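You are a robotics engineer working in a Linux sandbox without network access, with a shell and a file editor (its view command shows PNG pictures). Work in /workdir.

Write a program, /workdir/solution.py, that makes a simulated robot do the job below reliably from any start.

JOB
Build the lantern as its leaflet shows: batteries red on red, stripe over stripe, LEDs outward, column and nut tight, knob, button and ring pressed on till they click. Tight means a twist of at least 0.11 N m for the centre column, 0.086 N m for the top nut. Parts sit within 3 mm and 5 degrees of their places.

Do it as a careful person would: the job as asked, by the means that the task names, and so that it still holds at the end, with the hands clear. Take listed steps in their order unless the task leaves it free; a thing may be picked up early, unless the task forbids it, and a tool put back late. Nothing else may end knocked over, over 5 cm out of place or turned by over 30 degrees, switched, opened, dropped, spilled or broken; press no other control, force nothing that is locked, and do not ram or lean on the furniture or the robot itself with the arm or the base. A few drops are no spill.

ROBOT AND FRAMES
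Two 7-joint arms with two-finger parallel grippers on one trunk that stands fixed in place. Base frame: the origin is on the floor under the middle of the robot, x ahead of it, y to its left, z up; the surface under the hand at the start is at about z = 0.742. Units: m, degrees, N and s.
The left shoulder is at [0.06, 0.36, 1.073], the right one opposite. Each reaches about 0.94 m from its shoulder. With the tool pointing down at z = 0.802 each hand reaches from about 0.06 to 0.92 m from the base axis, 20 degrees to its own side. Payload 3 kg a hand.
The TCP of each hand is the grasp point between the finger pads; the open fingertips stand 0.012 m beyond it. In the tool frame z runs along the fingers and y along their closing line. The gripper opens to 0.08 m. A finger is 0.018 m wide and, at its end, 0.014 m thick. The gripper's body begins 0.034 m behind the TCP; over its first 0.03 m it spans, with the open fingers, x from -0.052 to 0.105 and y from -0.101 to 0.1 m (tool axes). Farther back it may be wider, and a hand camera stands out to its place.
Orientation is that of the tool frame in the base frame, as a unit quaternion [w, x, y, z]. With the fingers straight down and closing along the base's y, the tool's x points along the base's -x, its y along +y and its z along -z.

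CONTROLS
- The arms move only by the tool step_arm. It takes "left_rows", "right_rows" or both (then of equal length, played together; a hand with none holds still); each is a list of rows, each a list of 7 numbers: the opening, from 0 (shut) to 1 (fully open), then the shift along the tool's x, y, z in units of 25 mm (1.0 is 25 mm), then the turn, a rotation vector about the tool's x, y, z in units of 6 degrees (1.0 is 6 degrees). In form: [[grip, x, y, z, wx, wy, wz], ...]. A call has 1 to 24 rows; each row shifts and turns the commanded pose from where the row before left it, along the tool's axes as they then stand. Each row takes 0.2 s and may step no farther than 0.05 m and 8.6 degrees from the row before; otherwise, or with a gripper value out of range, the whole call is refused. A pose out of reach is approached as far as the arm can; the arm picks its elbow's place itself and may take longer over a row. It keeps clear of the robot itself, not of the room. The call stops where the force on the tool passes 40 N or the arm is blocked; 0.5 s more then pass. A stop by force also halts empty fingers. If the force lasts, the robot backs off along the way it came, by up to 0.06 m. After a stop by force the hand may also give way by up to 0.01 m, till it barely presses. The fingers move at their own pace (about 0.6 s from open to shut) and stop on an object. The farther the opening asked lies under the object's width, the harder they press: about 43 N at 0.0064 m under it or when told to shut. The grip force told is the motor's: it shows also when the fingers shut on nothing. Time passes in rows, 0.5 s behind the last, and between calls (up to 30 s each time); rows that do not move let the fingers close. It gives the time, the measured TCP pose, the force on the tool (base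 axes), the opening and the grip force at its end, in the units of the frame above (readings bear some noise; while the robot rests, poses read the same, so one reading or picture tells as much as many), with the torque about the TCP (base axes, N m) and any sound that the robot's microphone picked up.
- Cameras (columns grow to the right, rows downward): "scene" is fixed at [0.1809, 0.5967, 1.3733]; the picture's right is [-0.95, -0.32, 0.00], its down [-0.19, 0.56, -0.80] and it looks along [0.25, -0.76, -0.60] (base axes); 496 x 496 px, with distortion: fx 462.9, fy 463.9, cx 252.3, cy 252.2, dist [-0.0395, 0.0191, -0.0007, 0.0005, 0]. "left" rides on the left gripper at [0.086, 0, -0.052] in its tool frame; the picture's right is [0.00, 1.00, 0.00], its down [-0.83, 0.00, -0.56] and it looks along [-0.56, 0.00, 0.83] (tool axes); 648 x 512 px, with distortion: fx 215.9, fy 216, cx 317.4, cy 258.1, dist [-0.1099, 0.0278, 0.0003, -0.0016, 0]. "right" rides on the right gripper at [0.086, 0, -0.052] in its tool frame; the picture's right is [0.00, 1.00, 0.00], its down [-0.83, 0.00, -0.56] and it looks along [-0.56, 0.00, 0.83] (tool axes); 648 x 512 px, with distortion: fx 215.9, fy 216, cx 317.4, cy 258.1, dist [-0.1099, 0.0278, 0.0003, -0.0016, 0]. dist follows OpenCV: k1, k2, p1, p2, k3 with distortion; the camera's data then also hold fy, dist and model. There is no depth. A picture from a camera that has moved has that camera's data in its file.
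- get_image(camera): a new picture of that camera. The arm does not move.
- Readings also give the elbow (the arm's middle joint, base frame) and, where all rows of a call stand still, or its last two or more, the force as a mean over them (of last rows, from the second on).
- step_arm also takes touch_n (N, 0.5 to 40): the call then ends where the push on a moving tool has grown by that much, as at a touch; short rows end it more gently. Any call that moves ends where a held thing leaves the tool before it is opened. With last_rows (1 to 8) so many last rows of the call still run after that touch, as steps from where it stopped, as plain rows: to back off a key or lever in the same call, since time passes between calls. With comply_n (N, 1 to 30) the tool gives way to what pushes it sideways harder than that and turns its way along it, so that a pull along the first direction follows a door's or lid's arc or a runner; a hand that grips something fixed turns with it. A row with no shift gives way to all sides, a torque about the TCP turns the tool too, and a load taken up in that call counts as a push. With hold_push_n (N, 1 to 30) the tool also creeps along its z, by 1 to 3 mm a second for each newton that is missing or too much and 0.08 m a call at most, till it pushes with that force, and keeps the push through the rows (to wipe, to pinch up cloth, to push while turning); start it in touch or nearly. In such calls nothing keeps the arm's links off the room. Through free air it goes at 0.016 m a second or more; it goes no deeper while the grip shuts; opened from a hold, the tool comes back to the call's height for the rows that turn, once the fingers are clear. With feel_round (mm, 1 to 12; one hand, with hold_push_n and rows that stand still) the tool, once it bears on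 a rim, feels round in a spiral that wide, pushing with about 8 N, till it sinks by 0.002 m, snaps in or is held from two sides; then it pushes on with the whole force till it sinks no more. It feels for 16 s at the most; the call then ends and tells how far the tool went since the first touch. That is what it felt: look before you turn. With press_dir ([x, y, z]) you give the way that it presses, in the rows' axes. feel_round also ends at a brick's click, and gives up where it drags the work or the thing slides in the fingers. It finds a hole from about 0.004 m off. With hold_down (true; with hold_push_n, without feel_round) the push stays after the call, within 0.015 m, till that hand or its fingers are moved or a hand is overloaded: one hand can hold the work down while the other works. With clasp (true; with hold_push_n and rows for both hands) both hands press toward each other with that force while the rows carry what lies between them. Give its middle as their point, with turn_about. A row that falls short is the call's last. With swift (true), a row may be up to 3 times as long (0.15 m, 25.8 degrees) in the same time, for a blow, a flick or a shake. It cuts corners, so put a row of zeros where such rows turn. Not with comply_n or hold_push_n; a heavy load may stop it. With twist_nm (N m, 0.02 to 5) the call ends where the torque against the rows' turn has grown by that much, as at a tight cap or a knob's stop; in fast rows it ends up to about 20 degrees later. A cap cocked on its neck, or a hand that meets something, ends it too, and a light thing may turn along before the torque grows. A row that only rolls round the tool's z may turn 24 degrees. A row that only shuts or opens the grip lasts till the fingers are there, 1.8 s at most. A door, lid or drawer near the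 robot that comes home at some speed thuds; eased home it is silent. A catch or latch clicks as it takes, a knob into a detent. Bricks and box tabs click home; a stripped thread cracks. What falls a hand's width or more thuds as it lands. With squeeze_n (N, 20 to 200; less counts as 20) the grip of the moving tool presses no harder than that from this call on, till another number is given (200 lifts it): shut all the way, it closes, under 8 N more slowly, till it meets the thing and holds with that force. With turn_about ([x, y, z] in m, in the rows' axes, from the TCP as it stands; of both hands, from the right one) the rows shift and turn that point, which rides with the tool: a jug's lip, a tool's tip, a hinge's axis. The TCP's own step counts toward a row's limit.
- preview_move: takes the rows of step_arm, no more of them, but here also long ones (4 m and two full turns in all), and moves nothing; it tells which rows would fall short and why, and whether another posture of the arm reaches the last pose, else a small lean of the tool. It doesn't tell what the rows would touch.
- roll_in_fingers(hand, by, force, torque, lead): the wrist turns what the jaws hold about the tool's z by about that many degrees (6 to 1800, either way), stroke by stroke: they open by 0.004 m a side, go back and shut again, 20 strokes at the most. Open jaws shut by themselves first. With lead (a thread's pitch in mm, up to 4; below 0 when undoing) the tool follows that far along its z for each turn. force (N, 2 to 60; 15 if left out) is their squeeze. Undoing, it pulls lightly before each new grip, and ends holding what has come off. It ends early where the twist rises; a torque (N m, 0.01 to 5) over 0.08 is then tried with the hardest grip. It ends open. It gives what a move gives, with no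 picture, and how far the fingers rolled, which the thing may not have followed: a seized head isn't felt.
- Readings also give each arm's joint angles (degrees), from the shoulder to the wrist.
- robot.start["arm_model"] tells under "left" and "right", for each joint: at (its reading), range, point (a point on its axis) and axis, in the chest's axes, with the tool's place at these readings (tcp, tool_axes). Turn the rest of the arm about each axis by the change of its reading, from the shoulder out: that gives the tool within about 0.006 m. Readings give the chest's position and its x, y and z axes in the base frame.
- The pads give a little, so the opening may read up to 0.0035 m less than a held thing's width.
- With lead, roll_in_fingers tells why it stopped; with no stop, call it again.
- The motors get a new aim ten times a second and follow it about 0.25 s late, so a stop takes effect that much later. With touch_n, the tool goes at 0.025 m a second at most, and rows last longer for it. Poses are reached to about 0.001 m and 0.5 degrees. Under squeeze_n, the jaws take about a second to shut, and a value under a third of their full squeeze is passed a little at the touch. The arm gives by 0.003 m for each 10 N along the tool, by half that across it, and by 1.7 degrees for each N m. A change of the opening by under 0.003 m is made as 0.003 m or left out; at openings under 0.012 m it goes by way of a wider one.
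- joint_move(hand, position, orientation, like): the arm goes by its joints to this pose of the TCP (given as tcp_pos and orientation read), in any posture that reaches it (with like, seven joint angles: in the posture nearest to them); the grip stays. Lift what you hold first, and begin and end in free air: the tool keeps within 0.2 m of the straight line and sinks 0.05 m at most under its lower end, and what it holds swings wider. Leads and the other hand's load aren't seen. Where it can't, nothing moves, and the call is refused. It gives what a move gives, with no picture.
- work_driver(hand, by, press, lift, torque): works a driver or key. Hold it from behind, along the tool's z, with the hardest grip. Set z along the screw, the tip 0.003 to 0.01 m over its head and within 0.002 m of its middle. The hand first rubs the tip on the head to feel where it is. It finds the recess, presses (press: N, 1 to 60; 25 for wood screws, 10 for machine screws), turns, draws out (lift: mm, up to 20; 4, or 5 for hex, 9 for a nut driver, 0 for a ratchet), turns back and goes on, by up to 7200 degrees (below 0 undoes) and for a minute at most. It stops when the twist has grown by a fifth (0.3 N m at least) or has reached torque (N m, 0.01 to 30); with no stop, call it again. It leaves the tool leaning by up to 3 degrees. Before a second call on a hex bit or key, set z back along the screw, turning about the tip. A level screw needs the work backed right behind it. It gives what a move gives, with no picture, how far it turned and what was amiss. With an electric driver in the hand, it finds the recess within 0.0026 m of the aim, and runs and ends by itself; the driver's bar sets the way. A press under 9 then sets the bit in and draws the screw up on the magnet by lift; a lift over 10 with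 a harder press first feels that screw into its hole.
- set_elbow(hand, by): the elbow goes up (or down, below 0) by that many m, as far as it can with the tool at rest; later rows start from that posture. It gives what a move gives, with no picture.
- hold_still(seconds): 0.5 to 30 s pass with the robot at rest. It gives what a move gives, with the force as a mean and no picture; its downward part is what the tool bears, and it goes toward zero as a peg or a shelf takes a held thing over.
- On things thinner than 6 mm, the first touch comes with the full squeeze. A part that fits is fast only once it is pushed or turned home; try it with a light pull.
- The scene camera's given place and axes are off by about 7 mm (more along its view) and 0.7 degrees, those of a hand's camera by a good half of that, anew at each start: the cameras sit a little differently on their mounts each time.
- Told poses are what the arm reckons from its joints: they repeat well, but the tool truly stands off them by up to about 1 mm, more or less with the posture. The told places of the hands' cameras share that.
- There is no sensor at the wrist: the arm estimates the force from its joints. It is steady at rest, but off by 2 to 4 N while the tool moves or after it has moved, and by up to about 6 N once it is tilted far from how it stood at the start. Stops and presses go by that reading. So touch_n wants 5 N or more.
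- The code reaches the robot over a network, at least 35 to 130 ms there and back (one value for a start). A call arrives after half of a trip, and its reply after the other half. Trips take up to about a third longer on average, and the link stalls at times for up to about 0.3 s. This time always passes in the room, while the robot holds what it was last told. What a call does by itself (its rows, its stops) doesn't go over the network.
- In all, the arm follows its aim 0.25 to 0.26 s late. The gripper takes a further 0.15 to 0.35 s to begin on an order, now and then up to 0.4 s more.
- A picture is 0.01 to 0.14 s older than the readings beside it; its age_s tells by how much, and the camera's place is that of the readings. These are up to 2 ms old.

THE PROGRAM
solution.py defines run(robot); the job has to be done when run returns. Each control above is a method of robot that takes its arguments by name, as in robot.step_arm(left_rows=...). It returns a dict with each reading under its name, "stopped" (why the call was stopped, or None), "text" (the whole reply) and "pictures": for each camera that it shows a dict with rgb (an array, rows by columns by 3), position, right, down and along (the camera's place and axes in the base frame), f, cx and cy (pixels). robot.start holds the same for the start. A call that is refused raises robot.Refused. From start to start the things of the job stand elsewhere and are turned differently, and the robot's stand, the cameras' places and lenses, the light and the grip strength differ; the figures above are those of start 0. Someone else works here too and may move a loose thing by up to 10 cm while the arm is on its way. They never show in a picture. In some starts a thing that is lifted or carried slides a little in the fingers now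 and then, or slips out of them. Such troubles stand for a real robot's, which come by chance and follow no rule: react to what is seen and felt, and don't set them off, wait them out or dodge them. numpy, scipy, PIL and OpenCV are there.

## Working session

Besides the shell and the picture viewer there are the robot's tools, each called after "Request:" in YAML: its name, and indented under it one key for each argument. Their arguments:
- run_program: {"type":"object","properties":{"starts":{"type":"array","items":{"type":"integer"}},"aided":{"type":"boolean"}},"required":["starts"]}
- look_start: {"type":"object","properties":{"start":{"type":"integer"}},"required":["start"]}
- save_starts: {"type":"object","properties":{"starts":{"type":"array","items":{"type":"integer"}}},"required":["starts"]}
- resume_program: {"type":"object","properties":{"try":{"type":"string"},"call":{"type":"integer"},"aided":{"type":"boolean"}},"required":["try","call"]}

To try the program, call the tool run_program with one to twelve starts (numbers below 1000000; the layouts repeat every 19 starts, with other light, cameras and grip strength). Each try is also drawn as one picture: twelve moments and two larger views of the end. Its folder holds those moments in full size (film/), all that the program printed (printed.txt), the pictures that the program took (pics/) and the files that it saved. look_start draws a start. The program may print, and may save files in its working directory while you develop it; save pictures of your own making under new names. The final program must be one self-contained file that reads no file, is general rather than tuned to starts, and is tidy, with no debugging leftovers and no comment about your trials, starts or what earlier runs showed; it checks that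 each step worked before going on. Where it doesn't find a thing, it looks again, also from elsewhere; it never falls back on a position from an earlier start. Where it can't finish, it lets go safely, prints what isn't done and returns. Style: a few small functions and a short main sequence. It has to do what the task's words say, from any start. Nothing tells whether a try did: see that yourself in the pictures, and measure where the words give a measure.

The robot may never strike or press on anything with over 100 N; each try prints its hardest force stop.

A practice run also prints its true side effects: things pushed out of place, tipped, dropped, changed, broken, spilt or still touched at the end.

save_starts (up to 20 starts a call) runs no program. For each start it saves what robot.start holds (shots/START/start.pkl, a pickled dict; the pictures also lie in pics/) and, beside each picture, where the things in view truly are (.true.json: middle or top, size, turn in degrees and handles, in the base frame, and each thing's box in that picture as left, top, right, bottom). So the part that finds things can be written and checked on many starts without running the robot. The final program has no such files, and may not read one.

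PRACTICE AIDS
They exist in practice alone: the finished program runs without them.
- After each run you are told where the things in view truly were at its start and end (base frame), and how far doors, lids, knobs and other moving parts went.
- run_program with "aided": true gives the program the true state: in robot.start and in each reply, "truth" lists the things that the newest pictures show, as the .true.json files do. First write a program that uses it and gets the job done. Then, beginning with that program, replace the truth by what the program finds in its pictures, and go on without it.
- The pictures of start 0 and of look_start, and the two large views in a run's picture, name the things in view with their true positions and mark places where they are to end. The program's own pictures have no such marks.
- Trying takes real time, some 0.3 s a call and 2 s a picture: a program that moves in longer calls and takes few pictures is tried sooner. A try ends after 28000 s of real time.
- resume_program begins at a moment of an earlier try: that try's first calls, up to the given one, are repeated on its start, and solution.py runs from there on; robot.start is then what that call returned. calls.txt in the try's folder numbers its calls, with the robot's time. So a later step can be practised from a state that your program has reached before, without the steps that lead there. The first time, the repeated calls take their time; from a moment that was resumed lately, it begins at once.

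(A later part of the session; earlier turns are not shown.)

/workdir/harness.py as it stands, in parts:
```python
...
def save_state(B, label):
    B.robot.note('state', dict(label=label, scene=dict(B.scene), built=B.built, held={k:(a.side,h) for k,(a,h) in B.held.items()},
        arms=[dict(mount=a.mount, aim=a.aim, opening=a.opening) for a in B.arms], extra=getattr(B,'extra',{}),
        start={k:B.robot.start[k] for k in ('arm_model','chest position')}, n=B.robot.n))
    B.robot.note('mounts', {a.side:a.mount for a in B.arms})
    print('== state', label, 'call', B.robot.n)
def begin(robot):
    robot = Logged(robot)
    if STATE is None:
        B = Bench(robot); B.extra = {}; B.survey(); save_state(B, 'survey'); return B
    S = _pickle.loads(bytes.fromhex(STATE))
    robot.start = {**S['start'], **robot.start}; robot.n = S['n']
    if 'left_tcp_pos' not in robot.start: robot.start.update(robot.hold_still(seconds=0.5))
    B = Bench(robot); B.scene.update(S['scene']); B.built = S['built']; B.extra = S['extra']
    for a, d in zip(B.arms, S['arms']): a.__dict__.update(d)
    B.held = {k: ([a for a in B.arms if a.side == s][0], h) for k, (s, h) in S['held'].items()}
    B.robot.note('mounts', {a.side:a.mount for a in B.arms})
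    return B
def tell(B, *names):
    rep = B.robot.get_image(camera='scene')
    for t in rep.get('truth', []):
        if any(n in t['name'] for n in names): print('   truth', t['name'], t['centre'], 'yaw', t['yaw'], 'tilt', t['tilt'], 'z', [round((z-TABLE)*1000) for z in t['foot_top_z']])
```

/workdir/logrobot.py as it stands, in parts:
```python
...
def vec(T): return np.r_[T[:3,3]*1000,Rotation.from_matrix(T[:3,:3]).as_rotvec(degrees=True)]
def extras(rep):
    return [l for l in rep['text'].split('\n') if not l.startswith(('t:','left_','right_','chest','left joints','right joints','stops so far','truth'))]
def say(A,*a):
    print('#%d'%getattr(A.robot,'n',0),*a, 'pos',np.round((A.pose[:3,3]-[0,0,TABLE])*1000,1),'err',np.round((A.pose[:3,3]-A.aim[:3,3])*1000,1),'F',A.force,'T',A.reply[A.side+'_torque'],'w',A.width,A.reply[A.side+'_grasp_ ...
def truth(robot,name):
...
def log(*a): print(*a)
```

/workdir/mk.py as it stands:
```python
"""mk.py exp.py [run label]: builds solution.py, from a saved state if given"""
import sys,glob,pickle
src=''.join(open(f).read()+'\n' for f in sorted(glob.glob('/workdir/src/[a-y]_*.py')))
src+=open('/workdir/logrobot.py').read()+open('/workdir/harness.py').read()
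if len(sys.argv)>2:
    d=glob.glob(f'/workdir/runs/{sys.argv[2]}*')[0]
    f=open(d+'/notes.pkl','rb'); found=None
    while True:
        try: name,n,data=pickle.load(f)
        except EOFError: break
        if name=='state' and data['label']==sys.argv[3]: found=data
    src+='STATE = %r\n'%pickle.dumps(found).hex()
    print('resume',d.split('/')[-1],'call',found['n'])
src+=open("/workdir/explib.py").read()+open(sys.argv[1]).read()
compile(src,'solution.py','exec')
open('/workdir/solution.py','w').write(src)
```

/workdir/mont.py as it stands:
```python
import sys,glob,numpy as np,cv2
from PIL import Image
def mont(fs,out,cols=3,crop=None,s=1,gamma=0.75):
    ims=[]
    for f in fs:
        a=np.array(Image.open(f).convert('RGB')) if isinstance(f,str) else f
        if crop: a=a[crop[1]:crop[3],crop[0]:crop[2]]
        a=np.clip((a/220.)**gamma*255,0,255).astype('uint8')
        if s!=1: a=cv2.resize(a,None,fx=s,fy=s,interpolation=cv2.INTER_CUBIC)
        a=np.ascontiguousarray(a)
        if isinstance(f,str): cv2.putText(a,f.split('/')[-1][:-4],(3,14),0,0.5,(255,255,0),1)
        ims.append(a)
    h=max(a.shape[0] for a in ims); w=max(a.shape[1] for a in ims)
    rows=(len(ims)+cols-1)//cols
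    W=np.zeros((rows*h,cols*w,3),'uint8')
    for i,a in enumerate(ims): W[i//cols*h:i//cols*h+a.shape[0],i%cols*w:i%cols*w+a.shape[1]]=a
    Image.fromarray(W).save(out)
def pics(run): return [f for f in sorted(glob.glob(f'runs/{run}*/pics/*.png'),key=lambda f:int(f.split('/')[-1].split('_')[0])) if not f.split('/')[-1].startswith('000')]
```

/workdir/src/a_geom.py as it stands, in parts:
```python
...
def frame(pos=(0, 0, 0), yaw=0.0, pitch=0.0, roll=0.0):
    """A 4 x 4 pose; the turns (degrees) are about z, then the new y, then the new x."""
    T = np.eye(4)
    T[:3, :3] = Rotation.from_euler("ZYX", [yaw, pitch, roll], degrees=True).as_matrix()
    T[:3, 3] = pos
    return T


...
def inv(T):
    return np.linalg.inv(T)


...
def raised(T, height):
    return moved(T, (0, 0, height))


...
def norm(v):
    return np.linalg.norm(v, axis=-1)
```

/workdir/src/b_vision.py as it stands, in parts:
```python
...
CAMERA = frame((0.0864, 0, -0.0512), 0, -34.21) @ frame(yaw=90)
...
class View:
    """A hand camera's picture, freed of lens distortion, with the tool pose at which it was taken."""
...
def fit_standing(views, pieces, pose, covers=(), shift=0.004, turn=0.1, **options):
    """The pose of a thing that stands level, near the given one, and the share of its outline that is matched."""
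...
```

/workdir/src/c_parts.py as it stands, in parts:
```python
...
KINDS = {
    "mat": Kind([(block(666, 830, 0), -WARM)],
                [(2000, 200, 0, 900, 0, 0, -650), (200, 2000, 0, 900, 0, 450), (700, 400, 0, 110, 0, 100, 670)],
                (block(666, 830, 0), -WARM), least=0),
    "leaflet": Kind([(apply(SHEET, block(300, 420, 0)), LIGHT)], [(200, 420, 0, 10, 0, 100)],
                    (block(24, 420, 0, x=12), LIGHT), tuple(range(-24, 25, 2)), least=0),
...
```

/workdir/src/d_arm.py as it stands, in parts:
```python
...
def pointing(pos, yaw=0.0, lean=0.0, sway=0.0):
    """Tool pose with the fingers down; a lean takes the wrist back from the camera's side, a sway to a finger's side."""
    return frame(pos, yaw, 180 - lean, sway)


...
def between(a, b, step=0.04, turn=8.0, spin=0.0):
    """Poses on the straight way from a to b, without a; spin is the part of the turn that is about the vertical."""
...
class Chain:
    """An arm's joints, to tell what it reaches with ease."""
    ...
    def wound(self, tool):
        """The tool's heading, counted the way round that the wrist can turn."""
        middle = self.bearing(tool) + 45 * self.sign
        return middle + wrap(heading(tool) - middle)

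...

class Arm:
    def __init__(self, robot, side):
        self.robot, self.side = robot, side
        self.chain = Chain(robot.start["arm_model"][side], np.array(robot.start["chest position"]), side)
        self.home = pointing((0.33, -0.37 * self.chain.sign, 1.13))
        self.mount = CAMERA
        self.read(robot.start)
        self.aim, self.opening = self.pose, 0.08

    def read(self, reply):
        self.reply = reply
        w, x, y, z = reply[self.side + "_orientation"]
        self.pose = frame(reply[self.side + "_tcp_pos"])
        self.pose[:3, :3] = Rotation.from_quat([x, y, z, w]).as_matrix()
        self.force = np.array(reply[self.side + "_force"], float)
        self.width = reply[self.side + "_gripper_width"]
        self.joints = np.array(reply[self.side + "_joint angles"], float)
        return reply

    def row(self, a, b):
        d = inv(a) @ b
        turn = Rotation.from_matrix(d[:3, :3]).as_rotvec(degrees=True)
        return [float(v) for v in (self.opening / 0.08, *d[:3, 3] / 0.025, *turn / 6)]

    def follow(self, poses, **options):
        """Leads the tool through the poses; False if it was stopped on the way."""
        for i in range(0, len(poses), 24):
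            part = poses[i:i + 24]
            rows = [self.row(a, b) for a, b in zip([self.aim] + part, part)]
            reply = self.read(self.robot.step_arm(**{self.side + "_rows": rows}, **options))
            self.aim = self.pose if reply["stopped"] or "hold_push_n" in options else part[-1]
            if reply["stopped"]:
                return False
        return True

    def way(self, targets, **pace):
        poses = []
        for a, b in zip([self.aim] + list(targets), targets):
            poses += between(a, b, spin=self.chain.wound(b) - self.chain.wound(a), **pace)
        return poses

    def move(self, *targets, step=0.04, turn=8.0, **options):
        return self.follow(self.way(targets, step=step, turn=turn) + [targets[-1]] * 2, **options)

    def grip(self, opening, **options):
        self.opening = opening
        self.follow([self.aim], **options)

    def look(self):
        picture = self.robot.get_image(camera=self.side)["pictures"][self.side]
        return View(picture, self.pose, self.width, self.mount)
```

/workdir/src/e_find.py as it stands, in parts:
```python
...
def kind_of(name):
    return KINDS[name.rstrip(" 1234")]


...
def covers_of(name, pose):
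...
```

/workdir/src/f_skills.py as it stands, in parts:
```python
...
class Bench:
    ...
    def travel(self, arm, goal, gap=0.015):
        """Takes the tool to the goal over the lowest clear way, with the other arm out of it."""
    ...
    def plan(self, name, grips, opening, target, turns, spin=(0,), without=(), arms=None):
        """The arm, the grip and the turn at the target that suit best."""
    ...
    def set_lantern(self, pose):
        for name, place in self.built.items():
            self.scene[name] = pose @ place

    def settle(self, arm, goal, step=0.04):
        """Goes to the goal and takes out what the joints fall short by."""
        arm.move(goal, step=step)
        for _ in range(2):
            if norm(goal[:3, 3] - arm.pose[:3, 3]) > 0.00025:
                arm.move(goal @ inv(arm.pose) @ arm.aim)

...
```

```bash
cd /workdir && python3 - <<'E'
import re
s=open('src/d_arm.py').read()
a=s.index('class Arm:')
s=s[:a]+'''class Arm:
    def __init__(self, robot, side):
        self.robot, self.side = robot, side
        self.chain = Chain(robot.start["arm_model"][side], np.array(robot.start["chest position"]), side)
        self.home = pointing((0.33, -0.37 * self.chain.sign, 1.13))
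        self.mount, self.opening, self.heard = CAMERA, 0.08, ""
        self.read(robot.start)

    def read(self, reply):
        self.reply = reply
        w, x, y, z = reply[self.side + "_orientation"]
        self.pose = frame(reply[self.side + "_tcp_pos"])
        self.pose[:3, :3] = Rotation.from_quat([x, y, z, w]).as_matrix()
        self.force = np.array(reply[self.side + "_force"], float)
        self.width = reply[self.side + "_gripper_width"]
        self.joints = np.array(reply[self.side + "_joint angles"], float)
        return reply

    def row(self, a, b):
        d = inv(a) @ b
        turn = Rotation.from_matrix(d[:3, :3]).as_rotvec(degrees=True)
        return [float(v) for v in (self.opening / 0.08, *d[:3, 3] / 0.025, *turn / 6)]

    def follow(self, poses, **options):
        """Leads the tool through the poses; False if it was stopped on the way."""
        rows = [self.row(a, b) for a, b in zip([self.pose] + poses, poses)]
        for i in range(0, len(rows), 24):
            if self.read(self.robot.step_arm(**{self.side + "_rows": rows[i:i + 24]}, **options))["stopped"]:
                return False
        return True

    def way(self, targets, **pace):
        poses = []
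        for a, b in zip([self.pose] + list(targets), targets):
            poses += between(a, b, spin=self.chain.wound(b) - self.chain.wound(a), **pace)
        return poses

    def move(self, *targets, step=0.04, turn=8.0, **options):
        return self.follow(self.way(targets, step=step, turn=turn) + [targets[-1]] * 2, **options)

    def settle(self, goal, within=0.0003):
        """Goes to the goal and takes out what the joints fall short by."""
        for _ in range(4):
            self.move(goal, step=0.01)
            if norm((goal - self.pose)[:3, 3] * [1, 1, 0.4]) < within:
                break

    def probe(self, goal, force=6.0, step=0.002):
        """Goes slowly to the goal, unless the tool is pushed back by the force; tells if it was."""
        return not self.follow(between(self.pose, goal, step), touch_n=force)

    def grip(self, opening, **options):
        self.opening = opening
        self.follow([self.pose], **options)

    def look(self):
        picture = self.robot.get_image(camera=self.side)["pictures"][self.side]
        return View(picture, self.pose, self.width, self.mount)
'''
open('src/d_arm.py','w').write(s)
s=open('src/f_skills.py').read()
s=s[:s.index('    def settle(self, arm')].rstrip()+'\n'
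s=s.replace('.aim','.pose')
open('src/f_skills.py','w').write(s)
s=open('harness.py').read()
s=s.replace('aim=a.aim, ','')
s=s.replace("for a, d in zip(B.arms, S['arms']): a.__dict__.update(d)","for a, d in zip(B.arms, S['arms']): a.mount, a.opening = d['mount'], d['opening']")
open('harness.py','w').write(s)
s=open('logrobot.py').read()
s=s.replace(",'err',np.round((A.pose[:3,3]-A.aim[:3,3])*1000,1)","").replace("extras(A.reply) or ''","[e[:170] for e in extras(A.reply) if 'changed by as much' not in e] or ''")
open('logrobot.py','w').write(s)
E
cat > explib.py <<'E'
def refit(B, name, views, covers=None, **kw):
    pose, share = fit_standing(views, kind_of(name).looks, B.scene[name], B.scene.covers(name) if covers is None else covers, **kw)
    log('refit', name, vec(inv(B.scene[name]) @ pose), round(share, 2))
    return pose
def off(arm, goal): return (arm.pose - goal)[:3, 3] * 1000
def take(B, name, arm, grip, opening, hover=0.05, squeeze=200, lift=0.06, fitit=True):
    arm.opening = opening
    B.travel(arm, raised(B.scene[name] @ grip, hover))
    v = arm.look()
    if fitit: B.scene[name] = refit(B, name, [v])
    goal = B.scene[name] @ grip
    arm.move(raised(goal, 0.03))
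    hit = arm.probe(raised(goal, 0.003), 8, 0.0025)
    arm.settle(goal)
    say(arm, 'down', hit, 'off', off(arm, goal))
    arm.grip(0, squeeze_n=squeeze); say(arm, 'grip')
    B.held[name] = (arm, inv(arm.pose) @ B.scene[name])
    arm.move(raised(arm.pose, lift), step=0.01); say(arm, 'lifted')
    arm.look()
def lantern_look(B, arm, ref):
    v = arm.look()
    covers = [c for n, (a, h) in B.held.items() for c in covers_of(n, a.pose @ h)]
    covers += B.scene.covers(*B.held, 'base', 'deck', *([] if ref == 'base' else ['battery 1', 'battery 2']))
    looks = KINDS[ref].looks
    pose, share = fit_standing([v], looks, B.scene[ref], covers)
    log('lantern', ref, vec(inv(B.scene[ref]) @ pose), round(share, 2))
    B.set_lantern(pose @ inv(B.built[ref]))
def release(B, name, arm, place, opening, up=0.05):
    arm.grip(opening); say(arm, 'opened')
    B.held.pop(name); B.built[name] = place; B.set_lantern(B.scene['base'])
    arm.move(raised(arm.pose, up), step=0.01)
ALL = tuple(range(0, 360, 15))
E
cat > e2.py <<'E'
def run(robot):
    B = begin(robot)
    for name, y, op in (('button', 0.040, 0.022), ('knob', -0.040, 0.025)):
        place = frame((0, y, 0.048))
        grips = [pointing((0, 0, 0.017))]
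        arm, grip, a, b = B.plan(name, grips, op, raised(B.scene['base'] @ place, 0.004), ALL, ALL)
        B.scene[name] = B.scene[name] @ frame(yaw=a); place = place @ frame(yaw=b)
        take(B, name, arm, grip, 0.03); arm.opening = 0
        goal = lambda: B.scene['base'] @ place @ inv(B.held[name][1])
        B.travel(arm, raised(goal(), 0.05))
        lantern_look(B, arm, 'deck')
        arm.move(raised(goal(), 0.022)); arm.settle(raised(goal(), 0.012)); say(arm, 'over', off(arm, goal())); save_state(B, name + ' over')
        hit = arm.probe(raised(goal(), -0.006), 6, 0.001); say(arm, 'in', hit, off(arm, goal()))
        arm.look()
        for k in range(14):
            ok = arm.follow([raised(arm.pose, -0.001)] * 3); say(arm, 'push', off(arm, goal()))
            if arm.force[2] > 30 or not ok: break
        arm.look()
        arm.move(raised(arm.pose, arm.force[2] * 0.0003))
        release(B, name, arm, place, op)
        arm.look(); tell(B, 'knob', 'deck', 'button'); save_state(B, name)
E
python3 mk.py e2.py 011 deck
```

```text
resume 011_start17 call 90
```

Request:
resume_program:
  try: "011_start17"
  call: 90
  aided: true

```text
start 17: the program ran to its end; ended at 271 s after 75 calls; force stops 0; side effects: none; picture: runs/012_start17/film.png
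truly, at the start (base frame, m): lantern base middle [0.517, -0.094, 0.752], turned 40.0 degrees; battery middle [0.698, 0.176, 0.759], turned -100.0 degrees; battery middle [0.492, -0.22, 0.759], turned 138.0 degrees; lantern deck middle [0.481, 0.153, 0.768], turned 136.0 degrees; led board middle [0.641, 0.268, 0.783], turned -90.0 degrees; led board middle [0.639, 0.226, 0.783], turned -90.0 degrees; led board middle [0.639, 0.184, 0.783], turned -90.0 degrees; led board middle [0.639, 0.142, 0.783], turned -90.0 degrees; guard rod middle [0.665, -0.21, 0.794], turned -90.0 degrees; guard rod middle [0.665, -0.252, 0.794], turned -90.0 degrees; guard rod middle [0.665, -0.294, 0.794], turned -90.0 degrees; guard rod middle [0.665, -0.336, 0.794], turned -90.0 degrees; board retainer middle [0.367, -0.21, 0.749], turned 106.0 degrees; clear globe middle [0.607, -0.413, 0.788], turned 100.0 degrees; lantern hood middle [0.403, -0.413, 0.756], turned 104.0 degrees; dimmer knob middle [0.693, 0.03, 0.749], turned 35.0 degrees
truly, at the end (base frame, m): lantern base middle [0.518, -0.095, 0.752], turned 40.0 degrees; lantern deck middle [0.518, -0.095, 0.778], turned 40.0 degrees; led board middle [0.641, 0.268, 0.783], turned -90.0 degrees; led board middle [0.639, 0.226, 0.783], turned -90.0 degrees; led board middle [0.639, 0.184, 0.783], turned -90.0 degrees; led board middle [0.639, 0.142, 0.783], turned -90.0 degrees; guard rod middle [0.665, -0.21, 0.794], turned -90.0 degrees; guard rod middle [0.665, -0.252, 0.794], turned -90.0 degrees; guard rod middle [0.665, -0.294, 0.794], turned -90.0 degrees; guard rod middle [0.665, -0.336, 0.794], turned -90.0 degrees; board retainer middle [0.367, -0.21, 0.749], turned 106.0 degrees; clear globe middle [0.607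, -0.413, 0.788], turned 100.0 degrees; lantern hood middle [0.403, -0.413, 0.756], turned 104.0 degrees; dimmer knob middle [0.544, -0.125, 0.797], turned 32.0 degrees; switch button middle [0.492, -0.064, 0.795], turned 103.0 degrees; centre column middle [0.665, -0.382, 0.836], turned -90.0 degrees
9  -0.16  0.    0.    0.    0.01] 1.0
#133 down False off [ 0.03 -0.25 -0.2 ] pos [692.6  29.1  16.8] F [-1.8  1.4 -0.1] T [-0.23, -0.18, 0.17] w 0.03 0.0 
#134 grip pos [692.6  29.1  16.8] F [-1.8  1.4  0. ] T [-0.22, -0.17, 0.16] w 0.0158 27.7 
#135 lifted pos [693.   29.6  76.9] F [-0.7 -0.3 -1.9] T [0.1, -0.01, 0.24] w 0.0158 28.1 
lantern deck [-0.49 -1.56  0.    0.    0.   -0.17] 0.81
#143 over [-0.78 -0.22 12.2 ] pos [ 541.9 -125.6   77. ] F [-1.9  2.1 -1.2] T [-0.09, -0.16, 0.08] w 0.0158 28.1 
== state knob over call 143
#144 in True [ 0.02 -0.32  4.4 ] pos [ 542.7 -125.7   69.2] F [-0.7  1.3  0.6] T [-0.02, -0.05, 0.18] w 0.0158 27.7 
#146 push [-0.08  0.08  3.2 ] pos [ 542.6 -125.3   68. ] F [-0.8  0.   0.1] T [0.0, -0.21, 0.15] w 0.0158 28.2 
#147 push [ 0.02 -0.02  2.  ] pos [ 542.7 -125.4   66.8] F [-0.4  1.7 -0.1] T [-0.15, -0.16, 0.18] w 0.0158 28.5 
#148 push [ 0.22 -0.12  1.4 ] pos [ 542.9 -125.5   66.2] F [-0.1 -0.3  0.2] T [-0.02, -0.13, 0.12] w 0.0158 27.9 
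#149 push [ 0.32 -0.22 -0.2 ] pos [ 543.  -125.6   64.6] F [0.5 2.5 0. ] T [-0.21, -0.05, 0.11] w 0.0158 27.7 
#150 push [ 0.22 -0.02 -0.8 ] pos [ 542.9 -125.4   64. ] F [-0.8  0.4 -0.6] T [-0.01, -0.12, 0.1] w 0.0158 27.8 
#151 push [ 0.32 -0.12 -0.9 ] pos [ 543.  -125.5   63.9] F [-0.5  0.3  1.8] T [-0.04, -0.12, 0.09] w 0.0158 28.2 
#152 push [ 0.22 -0.12 -0.9 ] pos [ 542.9 -125.5   63.9] F [-0.4  0.4  2.1] T [-0.04, -0.12, 0.09] w 0.0158 27.6 
#153 push [ 0.42 -0.22 -0.9 ] pos [ 543.1 -125.6   63.9] F [-0.8  0.6  4.1] T [-0.03, -0.12, 0.09] w 0.0158 28.2 
#154 push [ 0.22 -0.52 -1.  ] pos [ 542.9 -125.9   63.8] F [-0.1  1.1  5.7] T [-0.03, -0.13, 0.09] w 0.0158 28.2 
#155 push [ 0.42 -0.42 -1.  ] pos [ 543.1 -125.8   63.8] F [-0.8  0.1  7.3] T [-0.04, -0.11, 0.09] w 0.0158 28.1 
#156 push [ 0.62 -0.42 -1.  ] pos [ 543.3 -125.8   63.8] F [-1.   0.4  9.1] T [-0.03, -0.11, 0.09] w 0.0158 27.6 
#157 push [ 0.42 -0.62 -1.2 ] pos [ 543.1 -126.    63.6] F [-0.5  0.9 10.8] T [-0.02, -0.11, 0.09] w 0.0158 28.5 
#158 push [ 0.42 -0.62 -1.2 ] pos [ 543.1 -126.    63.6] F [-0.9  1.8 12.8] T [-0.01, -0.1, 0.1] w 0.0158 28.1 
#159 push [ 0.72 -0.82 -1.7 ] pos [ 543.4 -126.2   63.1] F [-1.6  2.4 14.3] T [-0.02, -0.1, 0.09] w 0.0158 27.8 
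#162 opened pos [ 543.  -125.7   63. ] F [-0.9  0.2  0.4] T [-0.09, -0.1, 0.08] w 0.0256 0.2 
   truth lantern deck [0.518, -0.095, 0.778] yaw 40.0 tilt 0 z [10, 62]
   truth dimmer knob [0.544, -0.125, 0.797] yaw 32.0 tilt 0 z [47, 62]
== state knob call 165
```

```bash
cd /workdir && head -34 runs/012_start17/printed.txt | cut -c1-260 && python3 -c "
from mont import *
p=pics('012'); print(len(p)); mont([f for f in p if 'scene' not in f][-12:],'tmp/a.png',4,(190,150,450,410),1.7)"
```

```text
plan button left 0.36 [  0.   0.  17.   0. 180.   0.] (285, 285)
refit button [ 0.23 -1.02  0.    0.    0.   -0.29] 0.99
#99 down False off [ 0.19  0.01 -0.4 ] pos [562.6  14.9  16.6] F [-0.5  0.9 -0.2] T [-0.14, -0.15, 0.06] w 0.0304 0.1 
#100 grip pos [562.6  14.9  16.6] F [-0.5  0.9 -0.2] T [-0.14, -0.15, 0.05] w 0.0129 28.2 
#101 lifted pos [562.1  14.8  76.8] F [-1.  -2.1 -0.8] T [0.12, -0.06, 0.2] w 0.0129 27.6 
lantern deck [-0.43  0.99  0.    0.    0.    0.06] 0.75
#106 over [ 0.05 -0.2  11.8 ] pos [490.7 -62.5  76.4] F [ 0.4  0.5 -0.6] T [-0.1, -0.1, 0.12] w 0.0129 27.6 
== state button over call 106
#107 in True [ 0.25 -0.2  -0.7 ] pos [490.9 -62.5  63.9] F [ 1.   0.6 -0.5] T [0.03, 0.24, 0.11] w 0.0129 28.0 
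#109 push [ 0.35 -0.3  -0.8 ] pos [491.  -62.6  63.8] F [1.1 0.8 1.6] T [0.03, 0.24, 0.11] w 0.0129 28.2 
#110 push [ 0.55 -0.5  -0.8 ] pos [491.2 -62.8  63.8] F [0.7 1.  3.5] T [0.03, 0.25, 0.11] w 0.0129 28.0 
#111 push [ 0.75 -0.7  -0.8 ] pos [491.4 -63.   63.8] F [-0.6  2.   5.8] T [0.05, 0.23, 0.12] w 0.0129 28.1 
#112 push [ 0.65 -0.8  -1.3 ] pos [491.3 -63.1  63.3] F [0.3 3.  7.6] T [0.06, 0.23, 0.12] w 0.0129 28.0 
#113 push [ 0.75 -0.8  -1.3 ] pos [491.4 -63.1  63.3] F [-0.9  1.6  9.4] T [0.04, 0.24, 0.11] w 0.0129 27.8 
#114 push [ 0.75 -0.8  -1.4 ] pos [491.4 -63.1  63.2] F [ 0.2  2.3 11.3] T [0.05, 0.22, 0.13] w 0.0129 27.4 
#115 push [ 0.75 -0.9  -1.4 ] pos [491.4 -63.2  63.2] F [-0.4  2.9 13.4] T [0.06, 0.23, 0.12] w 0.0129 27.7 
#116 push [ 0.85 -1.1  -1.5 ] pos [491.5 -63.4  63.1] F [-0.9  3.6 15.5] T [0.06, 0.24, 0.11] w 0.0129 27.9 
#117 push [ 1.05 -1.3  -1.7 ] pos [491.7 -63.6  62.9] F [-1.5  4.2 17.3] T [0.06, 0.23, 0.13] w 0.0129 28.0 
#118 push [ 1.05 -1.4  -1.6 ] pos [491.7 -63.7  63. ] F [-1.7  4.4 17.6] T [0.06, 0.24, 0.12] w 0.0131 28.3 
#119 push [ 1.35 -1.7  -2.5 ] pos [492.  -64.   62.1] F [-2.6  1.4 19. ] T [0.26, 0.14, 0.14] w 0.0131 28.7 
#120 push [ 1.35 -1.8  -3.3 ] pos [492.  -64.1  61.3] F [-2.1  0.5 19.9] T [0.22, 0.15, 0.14] w 0.0131 27.7 
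#121 push [ 1.55 -1.8  -4.5 ] pos [492.2 -64.1  60.1] F [-1.5  2.6 20.2] T [0.04, 0.22, 0.2] w 0.0131 27.7 ['heard: snap']
#122 push [ 1.65 -1.9  -4.5 ] pos [492.3 -64.2  60.1] F [-1.4  2.4 20.7] T [0.04, 0.22, 0.2] w 0.0129 28.1 
#125 opened pos [492.2 -64.1  60.2] F [-1.1  1.4 -0.1] T [-0.08, -0.01, 0.15] w 0.022 0.0 
   truth lantern deck [0.518, -0.095, 0.778] yaw 40.0 tilt 0 z [10, 62]
   truth dimmer knob [0.693, 0.03, 0.749] yaw 35.0 tilt 0 z [0, 14]
== state button call 128
plan knob left -0.87 [  0.   0.  17.   0. 180.   0.] (330, 285)
refit knob [ 0.9  -0.16  0.    0.    0.    0.01] 1.0
#133 down False off [ 0.03 -0.25 -0.2 ] pos [692.6  29.1  16.8] F [-1.8  1.4 -0.1] T [-0.23, -0.18, 0.17] w 0.03 0.0 
#134 grip pos [692.6  29.1  16.8] F [-1.8  1.4  0. ] T [-0.22, -0.17, 0.16] w 0.0158 27.7 
#135 lifted pos [693.   29.6  76.9] F [-0.7 -0.3 -1.9] T [0.1, -0.01, 0.24] w 0.0158 28.1 
lantern deck [-0.49 -1.56  0.    0.    0.   -0.17] 0.81
#143 over [-0.78 -0.22 12.2 ] pos [ 541.9 -125.6   77. ] F [-1.9  2.1 -1.2] T [-0.09, -0.16, 0.08] w 0.0158 28.1 
15
```

View /workdir/tmp/a.png

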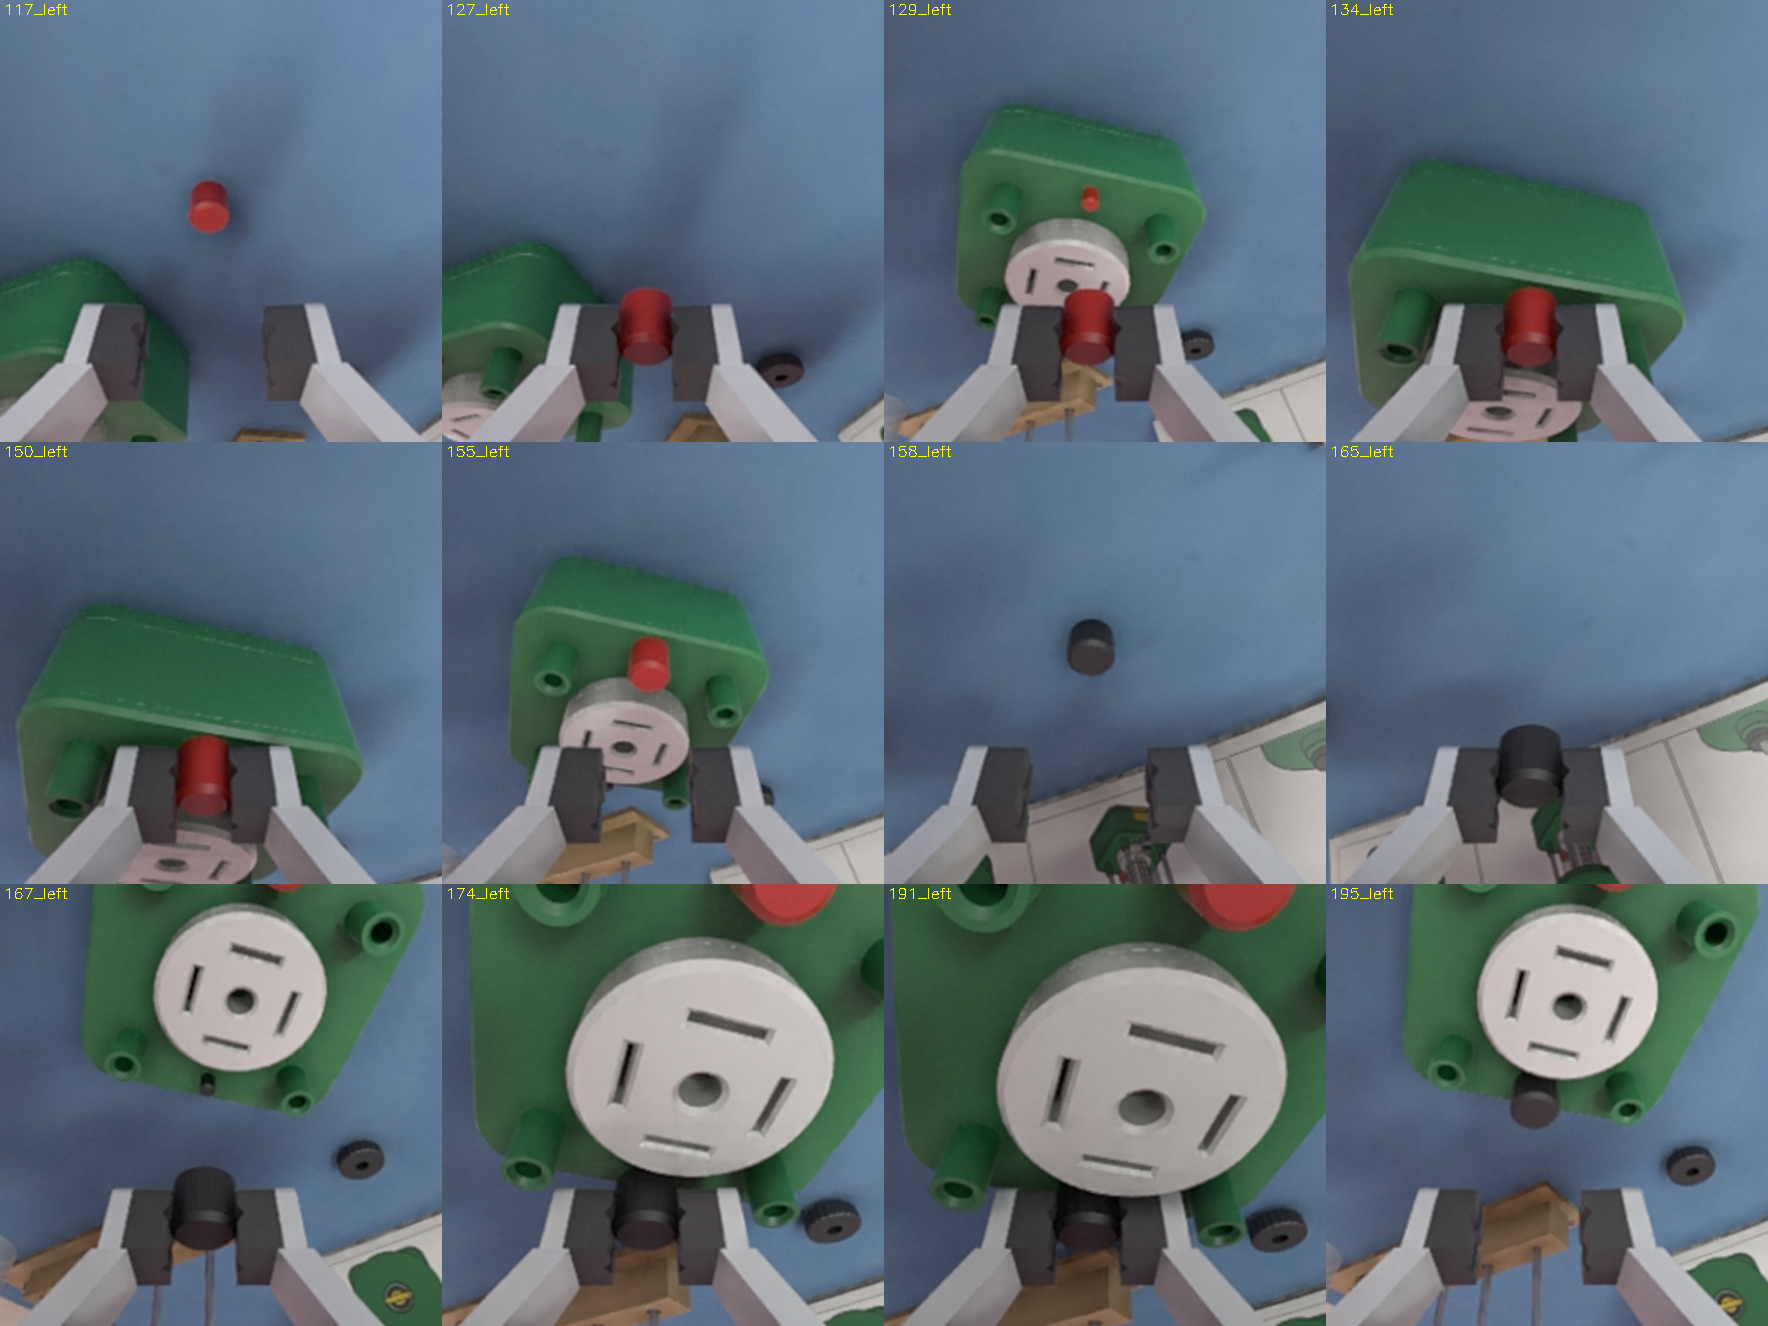

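```bash
cd /workdir && cat > e3.py <<'E'
def run(robot):
    B = begin(robot); arm = B.arms[0]
    B.built['button'] = frame((0, 0.04, 0.046)); B.built['knob'] = frame((0, -0.04, 0.046)); B.set_lantern(B.scene['base'])
    arm.grip(0)
    goal = B.scene['knob'] @ pointing((0, 0, 0.026), -90)
    arm.move(raised(goal, 0.02)); arm.settle(raised(goal, 0.006))
    hit = arm.probe(raised(goal, -0.006), 6, 0.001); say(arm, 'touch', hit, off(arm, goal))
    for f in (10, 14, 18, 22, 26, 30):
        arm.follow([arm.pose] * 4, hold_push_n=f); say(arm, 'press', f, off(arm, goal))
    arm.move(raised(arm.pose, 0.04), step=0.01); tell(B, 'knob'); save_state(B, 'pressed')
    for k in range(4):
        name = f'board {k+1}'
        place = frame(yaw=90 * k) @ frame((-0.015, 0, 0.050))
        grips = [pointing((0, 0, 0.064), yaw) for yaw in (90, -90)]
        arm, grip, a, b = B.plan(name, grips, 0.014, B.scene['base'] @ place, (0,), without=('deck', 'base'))
        arm.opening = 0.03
        B.travel(arm, raised(B.scene[name] @ grip @ frame(yaw=90 if k % 2 else 0), 0.05)); arm.look()
        take(B, name, arm, grip, 0.02, lift=0.04)
        goal = lambda: B.scene['base'] @ place @ inv(B.held[name][1])
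        B.travel(arm, raised(goal(), 0.04))
        lantern_look(B, arm, 'deck'); save_state(B, name + ' over')
        arm.move(raised(goal(), 0.025)); arm.settle(raised(goal(), 0.016)); say(arm, 'over', off(arm, goal()))
        hit = arm.probe(raised(goal(), -0.008), 6, 0.001); say(arm, 'in', hit, off(arm, goal()))
        arm.look()
        release(B, name, arm, place, 0.013)
        arm.look(); tell(B, 'led'); save_state(B, name)
E
python3 mk.py e3.py 012 knob
```

```text
resume 012_start17 call 165
```

Request:
resume_program:
  try: "012_start17"
  call: 165
  aided: true

```text
start 17: the program ran to its end; ended at 450 s after 114 calls; force stops 0; side effects: none; picture: runs/013_start17/film.png
truly, at the start (base frame, m): lantern base middle [0.517, -0.094, 0.752], turned 40.0 degrees; battery middle [0.698, 0.176, 0.759], turned -100.0 degrees; battery middle [0.492, -0.22, 0.759], turned 138.0 degrees; lantern deck middle [0.481, 0.153, 0.768], turned 136.0 degrees; led board middle [0.641, 0.268, 0.783], turned -90.0 degrees; led board middle [0.639, 0.226, 0.783], turned -90.0 degrees; led board middle [0.639, 0.184, 0.783], turned -90.0 degrees; led board middle [0.639, 0.142, 0.783], turned -90.0 degrees; guard rod middle [0.665, -0.21, 0.794], turned -90.0 degrees; guard rod middle [0.665, -0.252, 0.794], turned -90.0 degrees; guard rod middle [0.665, -0.294, 0.794], turned -90.0 degrees; guard rod middle [0.665, -0.336, 0.794], turned -90.0 degrees; board retainer middle [0.367, -0.21, 0.749], turned 106.0 degrees; clear globe middle [0.607, -0.413, 0.788], turned 100.0 degrees; lantern hood middle [0.403, -0.413, 0.756], turned 104.0 degrees; dimmer knob middle [0.693, 0.03, 0.749], turned 35.0 degrees
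truly, at the end (base frame, m): lantern base middle [0.519, -0.096, 0.752], turned 40.0 degrees; lantern deck middle [0.519, -0.096, 0.778], turned 40.0 degrees; led board middle [0.449, -0.073, 0.743], turned 165.0 degrees; led board middle [0.529, -0.107, 0.827], turned 40.0 degrees; led board middle [0.531, -0.086, 0.827], turned 130.0 degrees; led board middle [0.51, -0.084, 0.827], turned -140.0 degrees; guard rod middle [0.665, -0.21, 0.794], turned -90.0 degrees; guard rod middle [0.665, -0.252, 0.794], turned -90.0 degrees; guard rod middle [0.665, -0.294, 0.794], turned -90.0 degrees; guard rod middle [0.665, -0.336, 0.794], turned -90.0 degrees; board retainer middle [0.367, -0.21, 0.749], turned 106.0 degrees; clear globe middle [0.607, -0.413, 0.788], turned 100.0 degrees; lantern hood middle [0.403, -0.413, 0.756], turned 104.0 degrees; dimmer knob middle [0.545, -0.126, 0.795], turned 31.0 degrees; switch button middle [0.494, -0.065, 0.795], turned 102.0 degrees; centre column middle [0.665, -0.382, 0.836], turned -90.0 degrees

   truth led board [0.528, -0.107, 0.827] yaw 40.0 tilt 0 z [50, 120]
   truth led board [0.639, 0.184, 0.783] yaw -90.0 tilt 2 z [6, 76]
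   truth led board [0.639, 0.142, 0.783] yaw -90.0 tilt 2 z [6, 76]
== state board 2 call 228
plan board 3 left 0.25 [   0.      0.     64.   -127.28  127.28    0.  ] (0, 0)
refit board 3 [ 0. -0.  0.  0.  0. -0.] 0.0
#235 down False off [0.12 0.06 0.5 ] pos [638.9 183.7  70.5] F [-1.9  0.5 -1.6] T [-0.11, -0.13, 0.21] w 0.0196 0.1 
#236 grip pos [639.  183.8  70.5] F [-1.4  0.8 -1.6] T [-0.13, -0.13, 0.21] w 0.0009 27.7 
#237 lifted pos [638.5 183.9 110. ] F [ 2.4  0.3 -2.6] T [-0.09, 0.09, 0.02] w 0.0009 27.8 
lantern deck [ 0.65  0.94  0.    0.    0.   -0.28] 0.97
== state board 3 over call 241
#246 over [ 0.61  0.04 16.7 ] pos [529.8 -85.8 131.2] F [ 0.3  1.  -1. ] T [-0.01, -0.2, -0.05] w 0.0009 28.4 
#247 in True [ 0.61  0.14 -0.2 ] pos [529.8 -85.7 114.3] F [-0.8  0.8 -0.1] T [-0.26, -0.23, 0.08] w 0.0009 28.3 
#249 opened pos [529.8 -85.7 114.3] F [-1.   1.3 -0.4] T [-0.24, -0.22, 0.08] w 0.0129 0.1 
   truth led board [0.449, -0.073, 0.743] yaw 165.0 tilt 90 z [0, 2]
   truth led board [0.528, -0.107, 0.827] yaw 40.0 tilt 0 z [50, 120]
   truth led board [0.53, -0.086, 0.827] yaw 130.0 tilt 0 z [50, 120]
   truth led board [0.639, 0.142, 0.783] yaw -90.0 tilt 2 z [6, 76]
== state board 3 call 252
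plan board 4 right 0.28 [   0.      0.     64.   -127.28  127.28    0.  ] (0, 0)
refit board 4 [ 0.  0.  0.  0.  0. -0.] 0.0
#263 down False off [ 0.28  0.26 -0.1 ] pos [639.1 141.9  69.9] F [ 0.6 -0.9  1.5] T [0.02, 0.06, 0.07] w 0.0198 0.1 
#264 grip pos [639.3 141.9  69.8] F [ 1.3 -0.9  1.5] T [0.05, 0.04, 0.07] w 0.0015 28.2 
#265 lifted pos [639.6 141.6 109.3] F [-1.4 -1.5 -0.4] T [0.06, -0.11, -0.04] w 0.0015 27.9 
lantern deck [ 0.13 -0.91  0.    0.    0.   -0.14] 0.81
== state board 4 over call 268
#273 over [-0.24  0.72 15.7 ] pos [509.1 -83.8 129.5] F [-1.2 -1.3  1.3] T [0.08, -0.24, -0.08] w 0.0015 27.9 
#274 in True [-0.24  0.22  0.2 ] pos [509.1 -84.3 114. ] F [ 0.4 -1.   1. ] T [-0.08, 0.13, -0.03] w 0.0015 28.0 
#276 opened pos [509.1 -84.4 114. ] F [ 0.4 -1.   0.8] T [-0.08, 0.12, -0.03] w 0.0125 0.1 
   truth led board [0.449, -0.073, 0.743] yaw 165.0 tilt 90 z [0, 2]
   truth led board [0.529, -0.107, 0.827] yaw 40.0 tilt 0 z [50, 120]
   truth led board [0.531, -0.086, 0.827] yaw 130.0 tilt 0 z [50, 120]
   truth led board [0.51, -0.084, 0.827] yaw -140.0 tilt 0 z [50, 120]
== state board 4 call 279
```

```bash
cd /workdir && grep -v "truth led board \[0.6" runs/013_start17/printed.txt | head -48| cut -c1-220 && python3 -c "
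from mont import *
p=pics('013'); print(len(p)); p=[f for f in p if 'scene' not in f]; mont(p[-24:-12],'tmp/a.png',4,(190,120,450,400),1.7)"
```

```text
#170 touch True [ 0.32 -0.07  1.9 ] pos [ 543.  -125.2   73.9] F [-1.5 -0.9 -1.7] T [0.17, -0.28, 0.12] w 0.0 21.9 
#171 press 10 [ 0.52 -1.07  1.3 ] pos [ 543.2 -126.2   73.3] F [-1.9  3.7  9.7] T [-0.15, -0.23, 0.12] w 0.0 22.4 
#172 press 14 [ 0.82 -1.27  1.2 ] pos [ 543.5 -126.4   73.2] F [-4.3  4.5 13.8] T [-0.14, -0.18, 0.11] w 0.0 22.1 
#173 press 18 [ 1.02 -1.47  1.2 ] pos [ 543.7 -126.6   73.2] F [-4.6  6.3 19. ] T [-0.09, -0.22, 0.12] w 0.0 22.4 
#174 press 22 [ 0.72 -1.27  0.1 ] pos [ 543.4 -126.4   72.1] F [-4.   3.8 21.7] T [0.1, -0.12, 0.09] w 0.0 22.0 ['heard: snap']
#175 press 26 [ 1.02 -1.77  0.1 ] pos [ 543.7 -126.9   72.1] F [-5.4  5.2 27. ] T [0.1, -0.13, 0.05] w 0.0 22.0 
#176 press 30 [ 1.52 -2.27  0.3 ] pos [ 544.2 -127.4   72.3] F [-6.2  6.2 30.8] T [0.12, -0.12, 0.05] w 0.0 22.3 
   truth dimmer knob [0.545, -0.126, 0.795] yaw 32.0 tilt 0 z [46, 61]
== state pressed call 178
plan board 1 left 1.27 [   0.      0.     64.   -127.28  127.28    0.  ] (0, 0)
refit board 1 [ 2.53  6.02  0.    0.    0.   -1.92] 0.61
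#185 down False off [-0.03  0.14  0.2 ] pos [641.2 273.8  70.2] F [-0.2  1.3 -1.3] T [-0.18, -0.31, 0.16] w 0.0199 0.1 
#186 grip pos [640.7 273.8  70.1] F [-1.2  0.8  0.1] T [-0.1, -0.14, 0.15] w 0.0009 28.0 
#187 lifted pos [641.2 273.7 110.3] F [ 0.  2. -2.] T [-0.07, -0.16, 0.0] w 0.0009 28.3 
lantern deck [ 0.35 -2.43  0.    0.    0.   -0.05] 0.83
== state board 1 over call 191
#196 over [-0.2   0.41 16.  ] pos [ 506.6 -105.6  130.1] F [-1.7  1.3 -0.2] T [-0.13, -0.38, 0.09] w 0.0009 27.7 
#197 in True [-0.7   0.41 10.2 ] pos [ 506.1 -105.6  124.3] F [ 1.  -0.4  1. ] T [-0.01, -0.05, 0.14] w 0.0009 28.4 
#199 opened pos [ 506.1 -105.6  124.3] F [ 1.  -0.3  0.6] T [0.0, -0.06, 0.13] w 0.0129 0.0 
   truth led board [0.449, -0.073, 0.743] yaw 165.0 tilt 90 z [0, 2]
== state board 1 call 202
plan board 2 left 0.63 [  0.     0.    64.   127.28 127.28  -0.  ] (0, 0)
refit board 2 [ 0.  0.  0.  0.  0. -0.] 0.0
#212 down False off [-0.04  0.86  0.2 ] pos [638.7 226.5  70.2] F [-3.5 -0.4 -2.3] T [0.01, -0.39, 0.15] w 0.0199 0.1 
#213 grip pos [638.8 226.5  70.3] F [-3.5 -0.4 -2.3] T [0.01, -0.39, 0.15] w 0.0015 28.4 
#214 lifted pos [638.8 226.8 110.2] F [-1.2  1.1 -1.8] T [0.08, -0.19, 0.31] w 0.0015 27.9 
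lantern deck [-0.85  0.42  0.    0.    0.    0.27] 0.79
== state board 2 over call 217
#222 over [-0.06  0.51 15.7 ] pos [ 526.8 -107.8  130. ] F [-0.3  0.8 -2.8] T [-0.06, -0.09, 0.15] w 0.0015 28.2 
#223 in True [0.54 0.21 1.5 ] pos [ 527.4 -108.1  115.8] F [ 2.3  0.5 -1.4] T [-0.02, 0.03, 0.16] w 0.0015 27.7 
#225 opened pos [ 527.4 -108.2  115.9] F [ 2.   0.6 -1.2] T [-0.02, 0.05, 0.16] w 0.0125 0.1 
   truth led board [0.449, -0.073, 0.743] yaw 165.0 tilt 90 z [0, 2]
   truth led board [0.528, -0.107, 0.827] yaw 40.0 tilt 0 z [50, 120]
== state board 2 call 228
plan board 3 left 0.25 [   0.      0.     64.   -127.28  127.28    0.  ] (0, 0)
refit board 3 [ 0. -0.  0.  0.  0. -0.] 0.0
#235 down False off [0.12 0.06 0.5 ] pos [638.9 183.7  70.5] F [-1.9  0.5 -1.6] T [-0.11, -0.13, 0.21] w 0.0196 0.1 
#236 grip pos [639.  183.8  70.5] F [-1.4  0.8 -1.6] T [-0.13, -0.13, 0.21] w 0.0009 27.7 
#237 lifted pos [638.5 183.9 110. ] F [ 2.4  0.3 -2.6] T [-0.09, 0.09, 0.02] w 0.0009 27.8 
lantern deck [ 0.65  0.94  0.    0.    0.   -0.28] 0.97
== state board 3 over call 241
#246 over [ 0.61  0.04 16.7 ] pos [529.8 -85.8 131.2] F [ 0.3  1.  -1. ] T [-0.01, -0.2, -0.05] w 0.0009 28.4 
#247 in True [ 0.61  0.14 -0.2 ] pos [529.8 -85.7 114.3] F [-0.8  0.8 -0.1] T [-0.26, -0.23, 0.08] w 0.0009 28.3 
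#249 opened pos [529.8 -85.7 114.3] F [-1.   1.3 -0.4] T [-0.24, -0.22, 0.08] w 0.0129 0.1 
   truth led board [0.449, -0.073, 0.743] yaw 165.0 tilt 90 z [0, 2]
   truth led board [0.528, -0.107, 0.827] yaw 40.0 tilt 0 z [50, 120]
   truth led board [0.53, -0.086, 0.827] yaw 130.0 tilt 0 z [50, 120]
== state board 3 call 252
30
```

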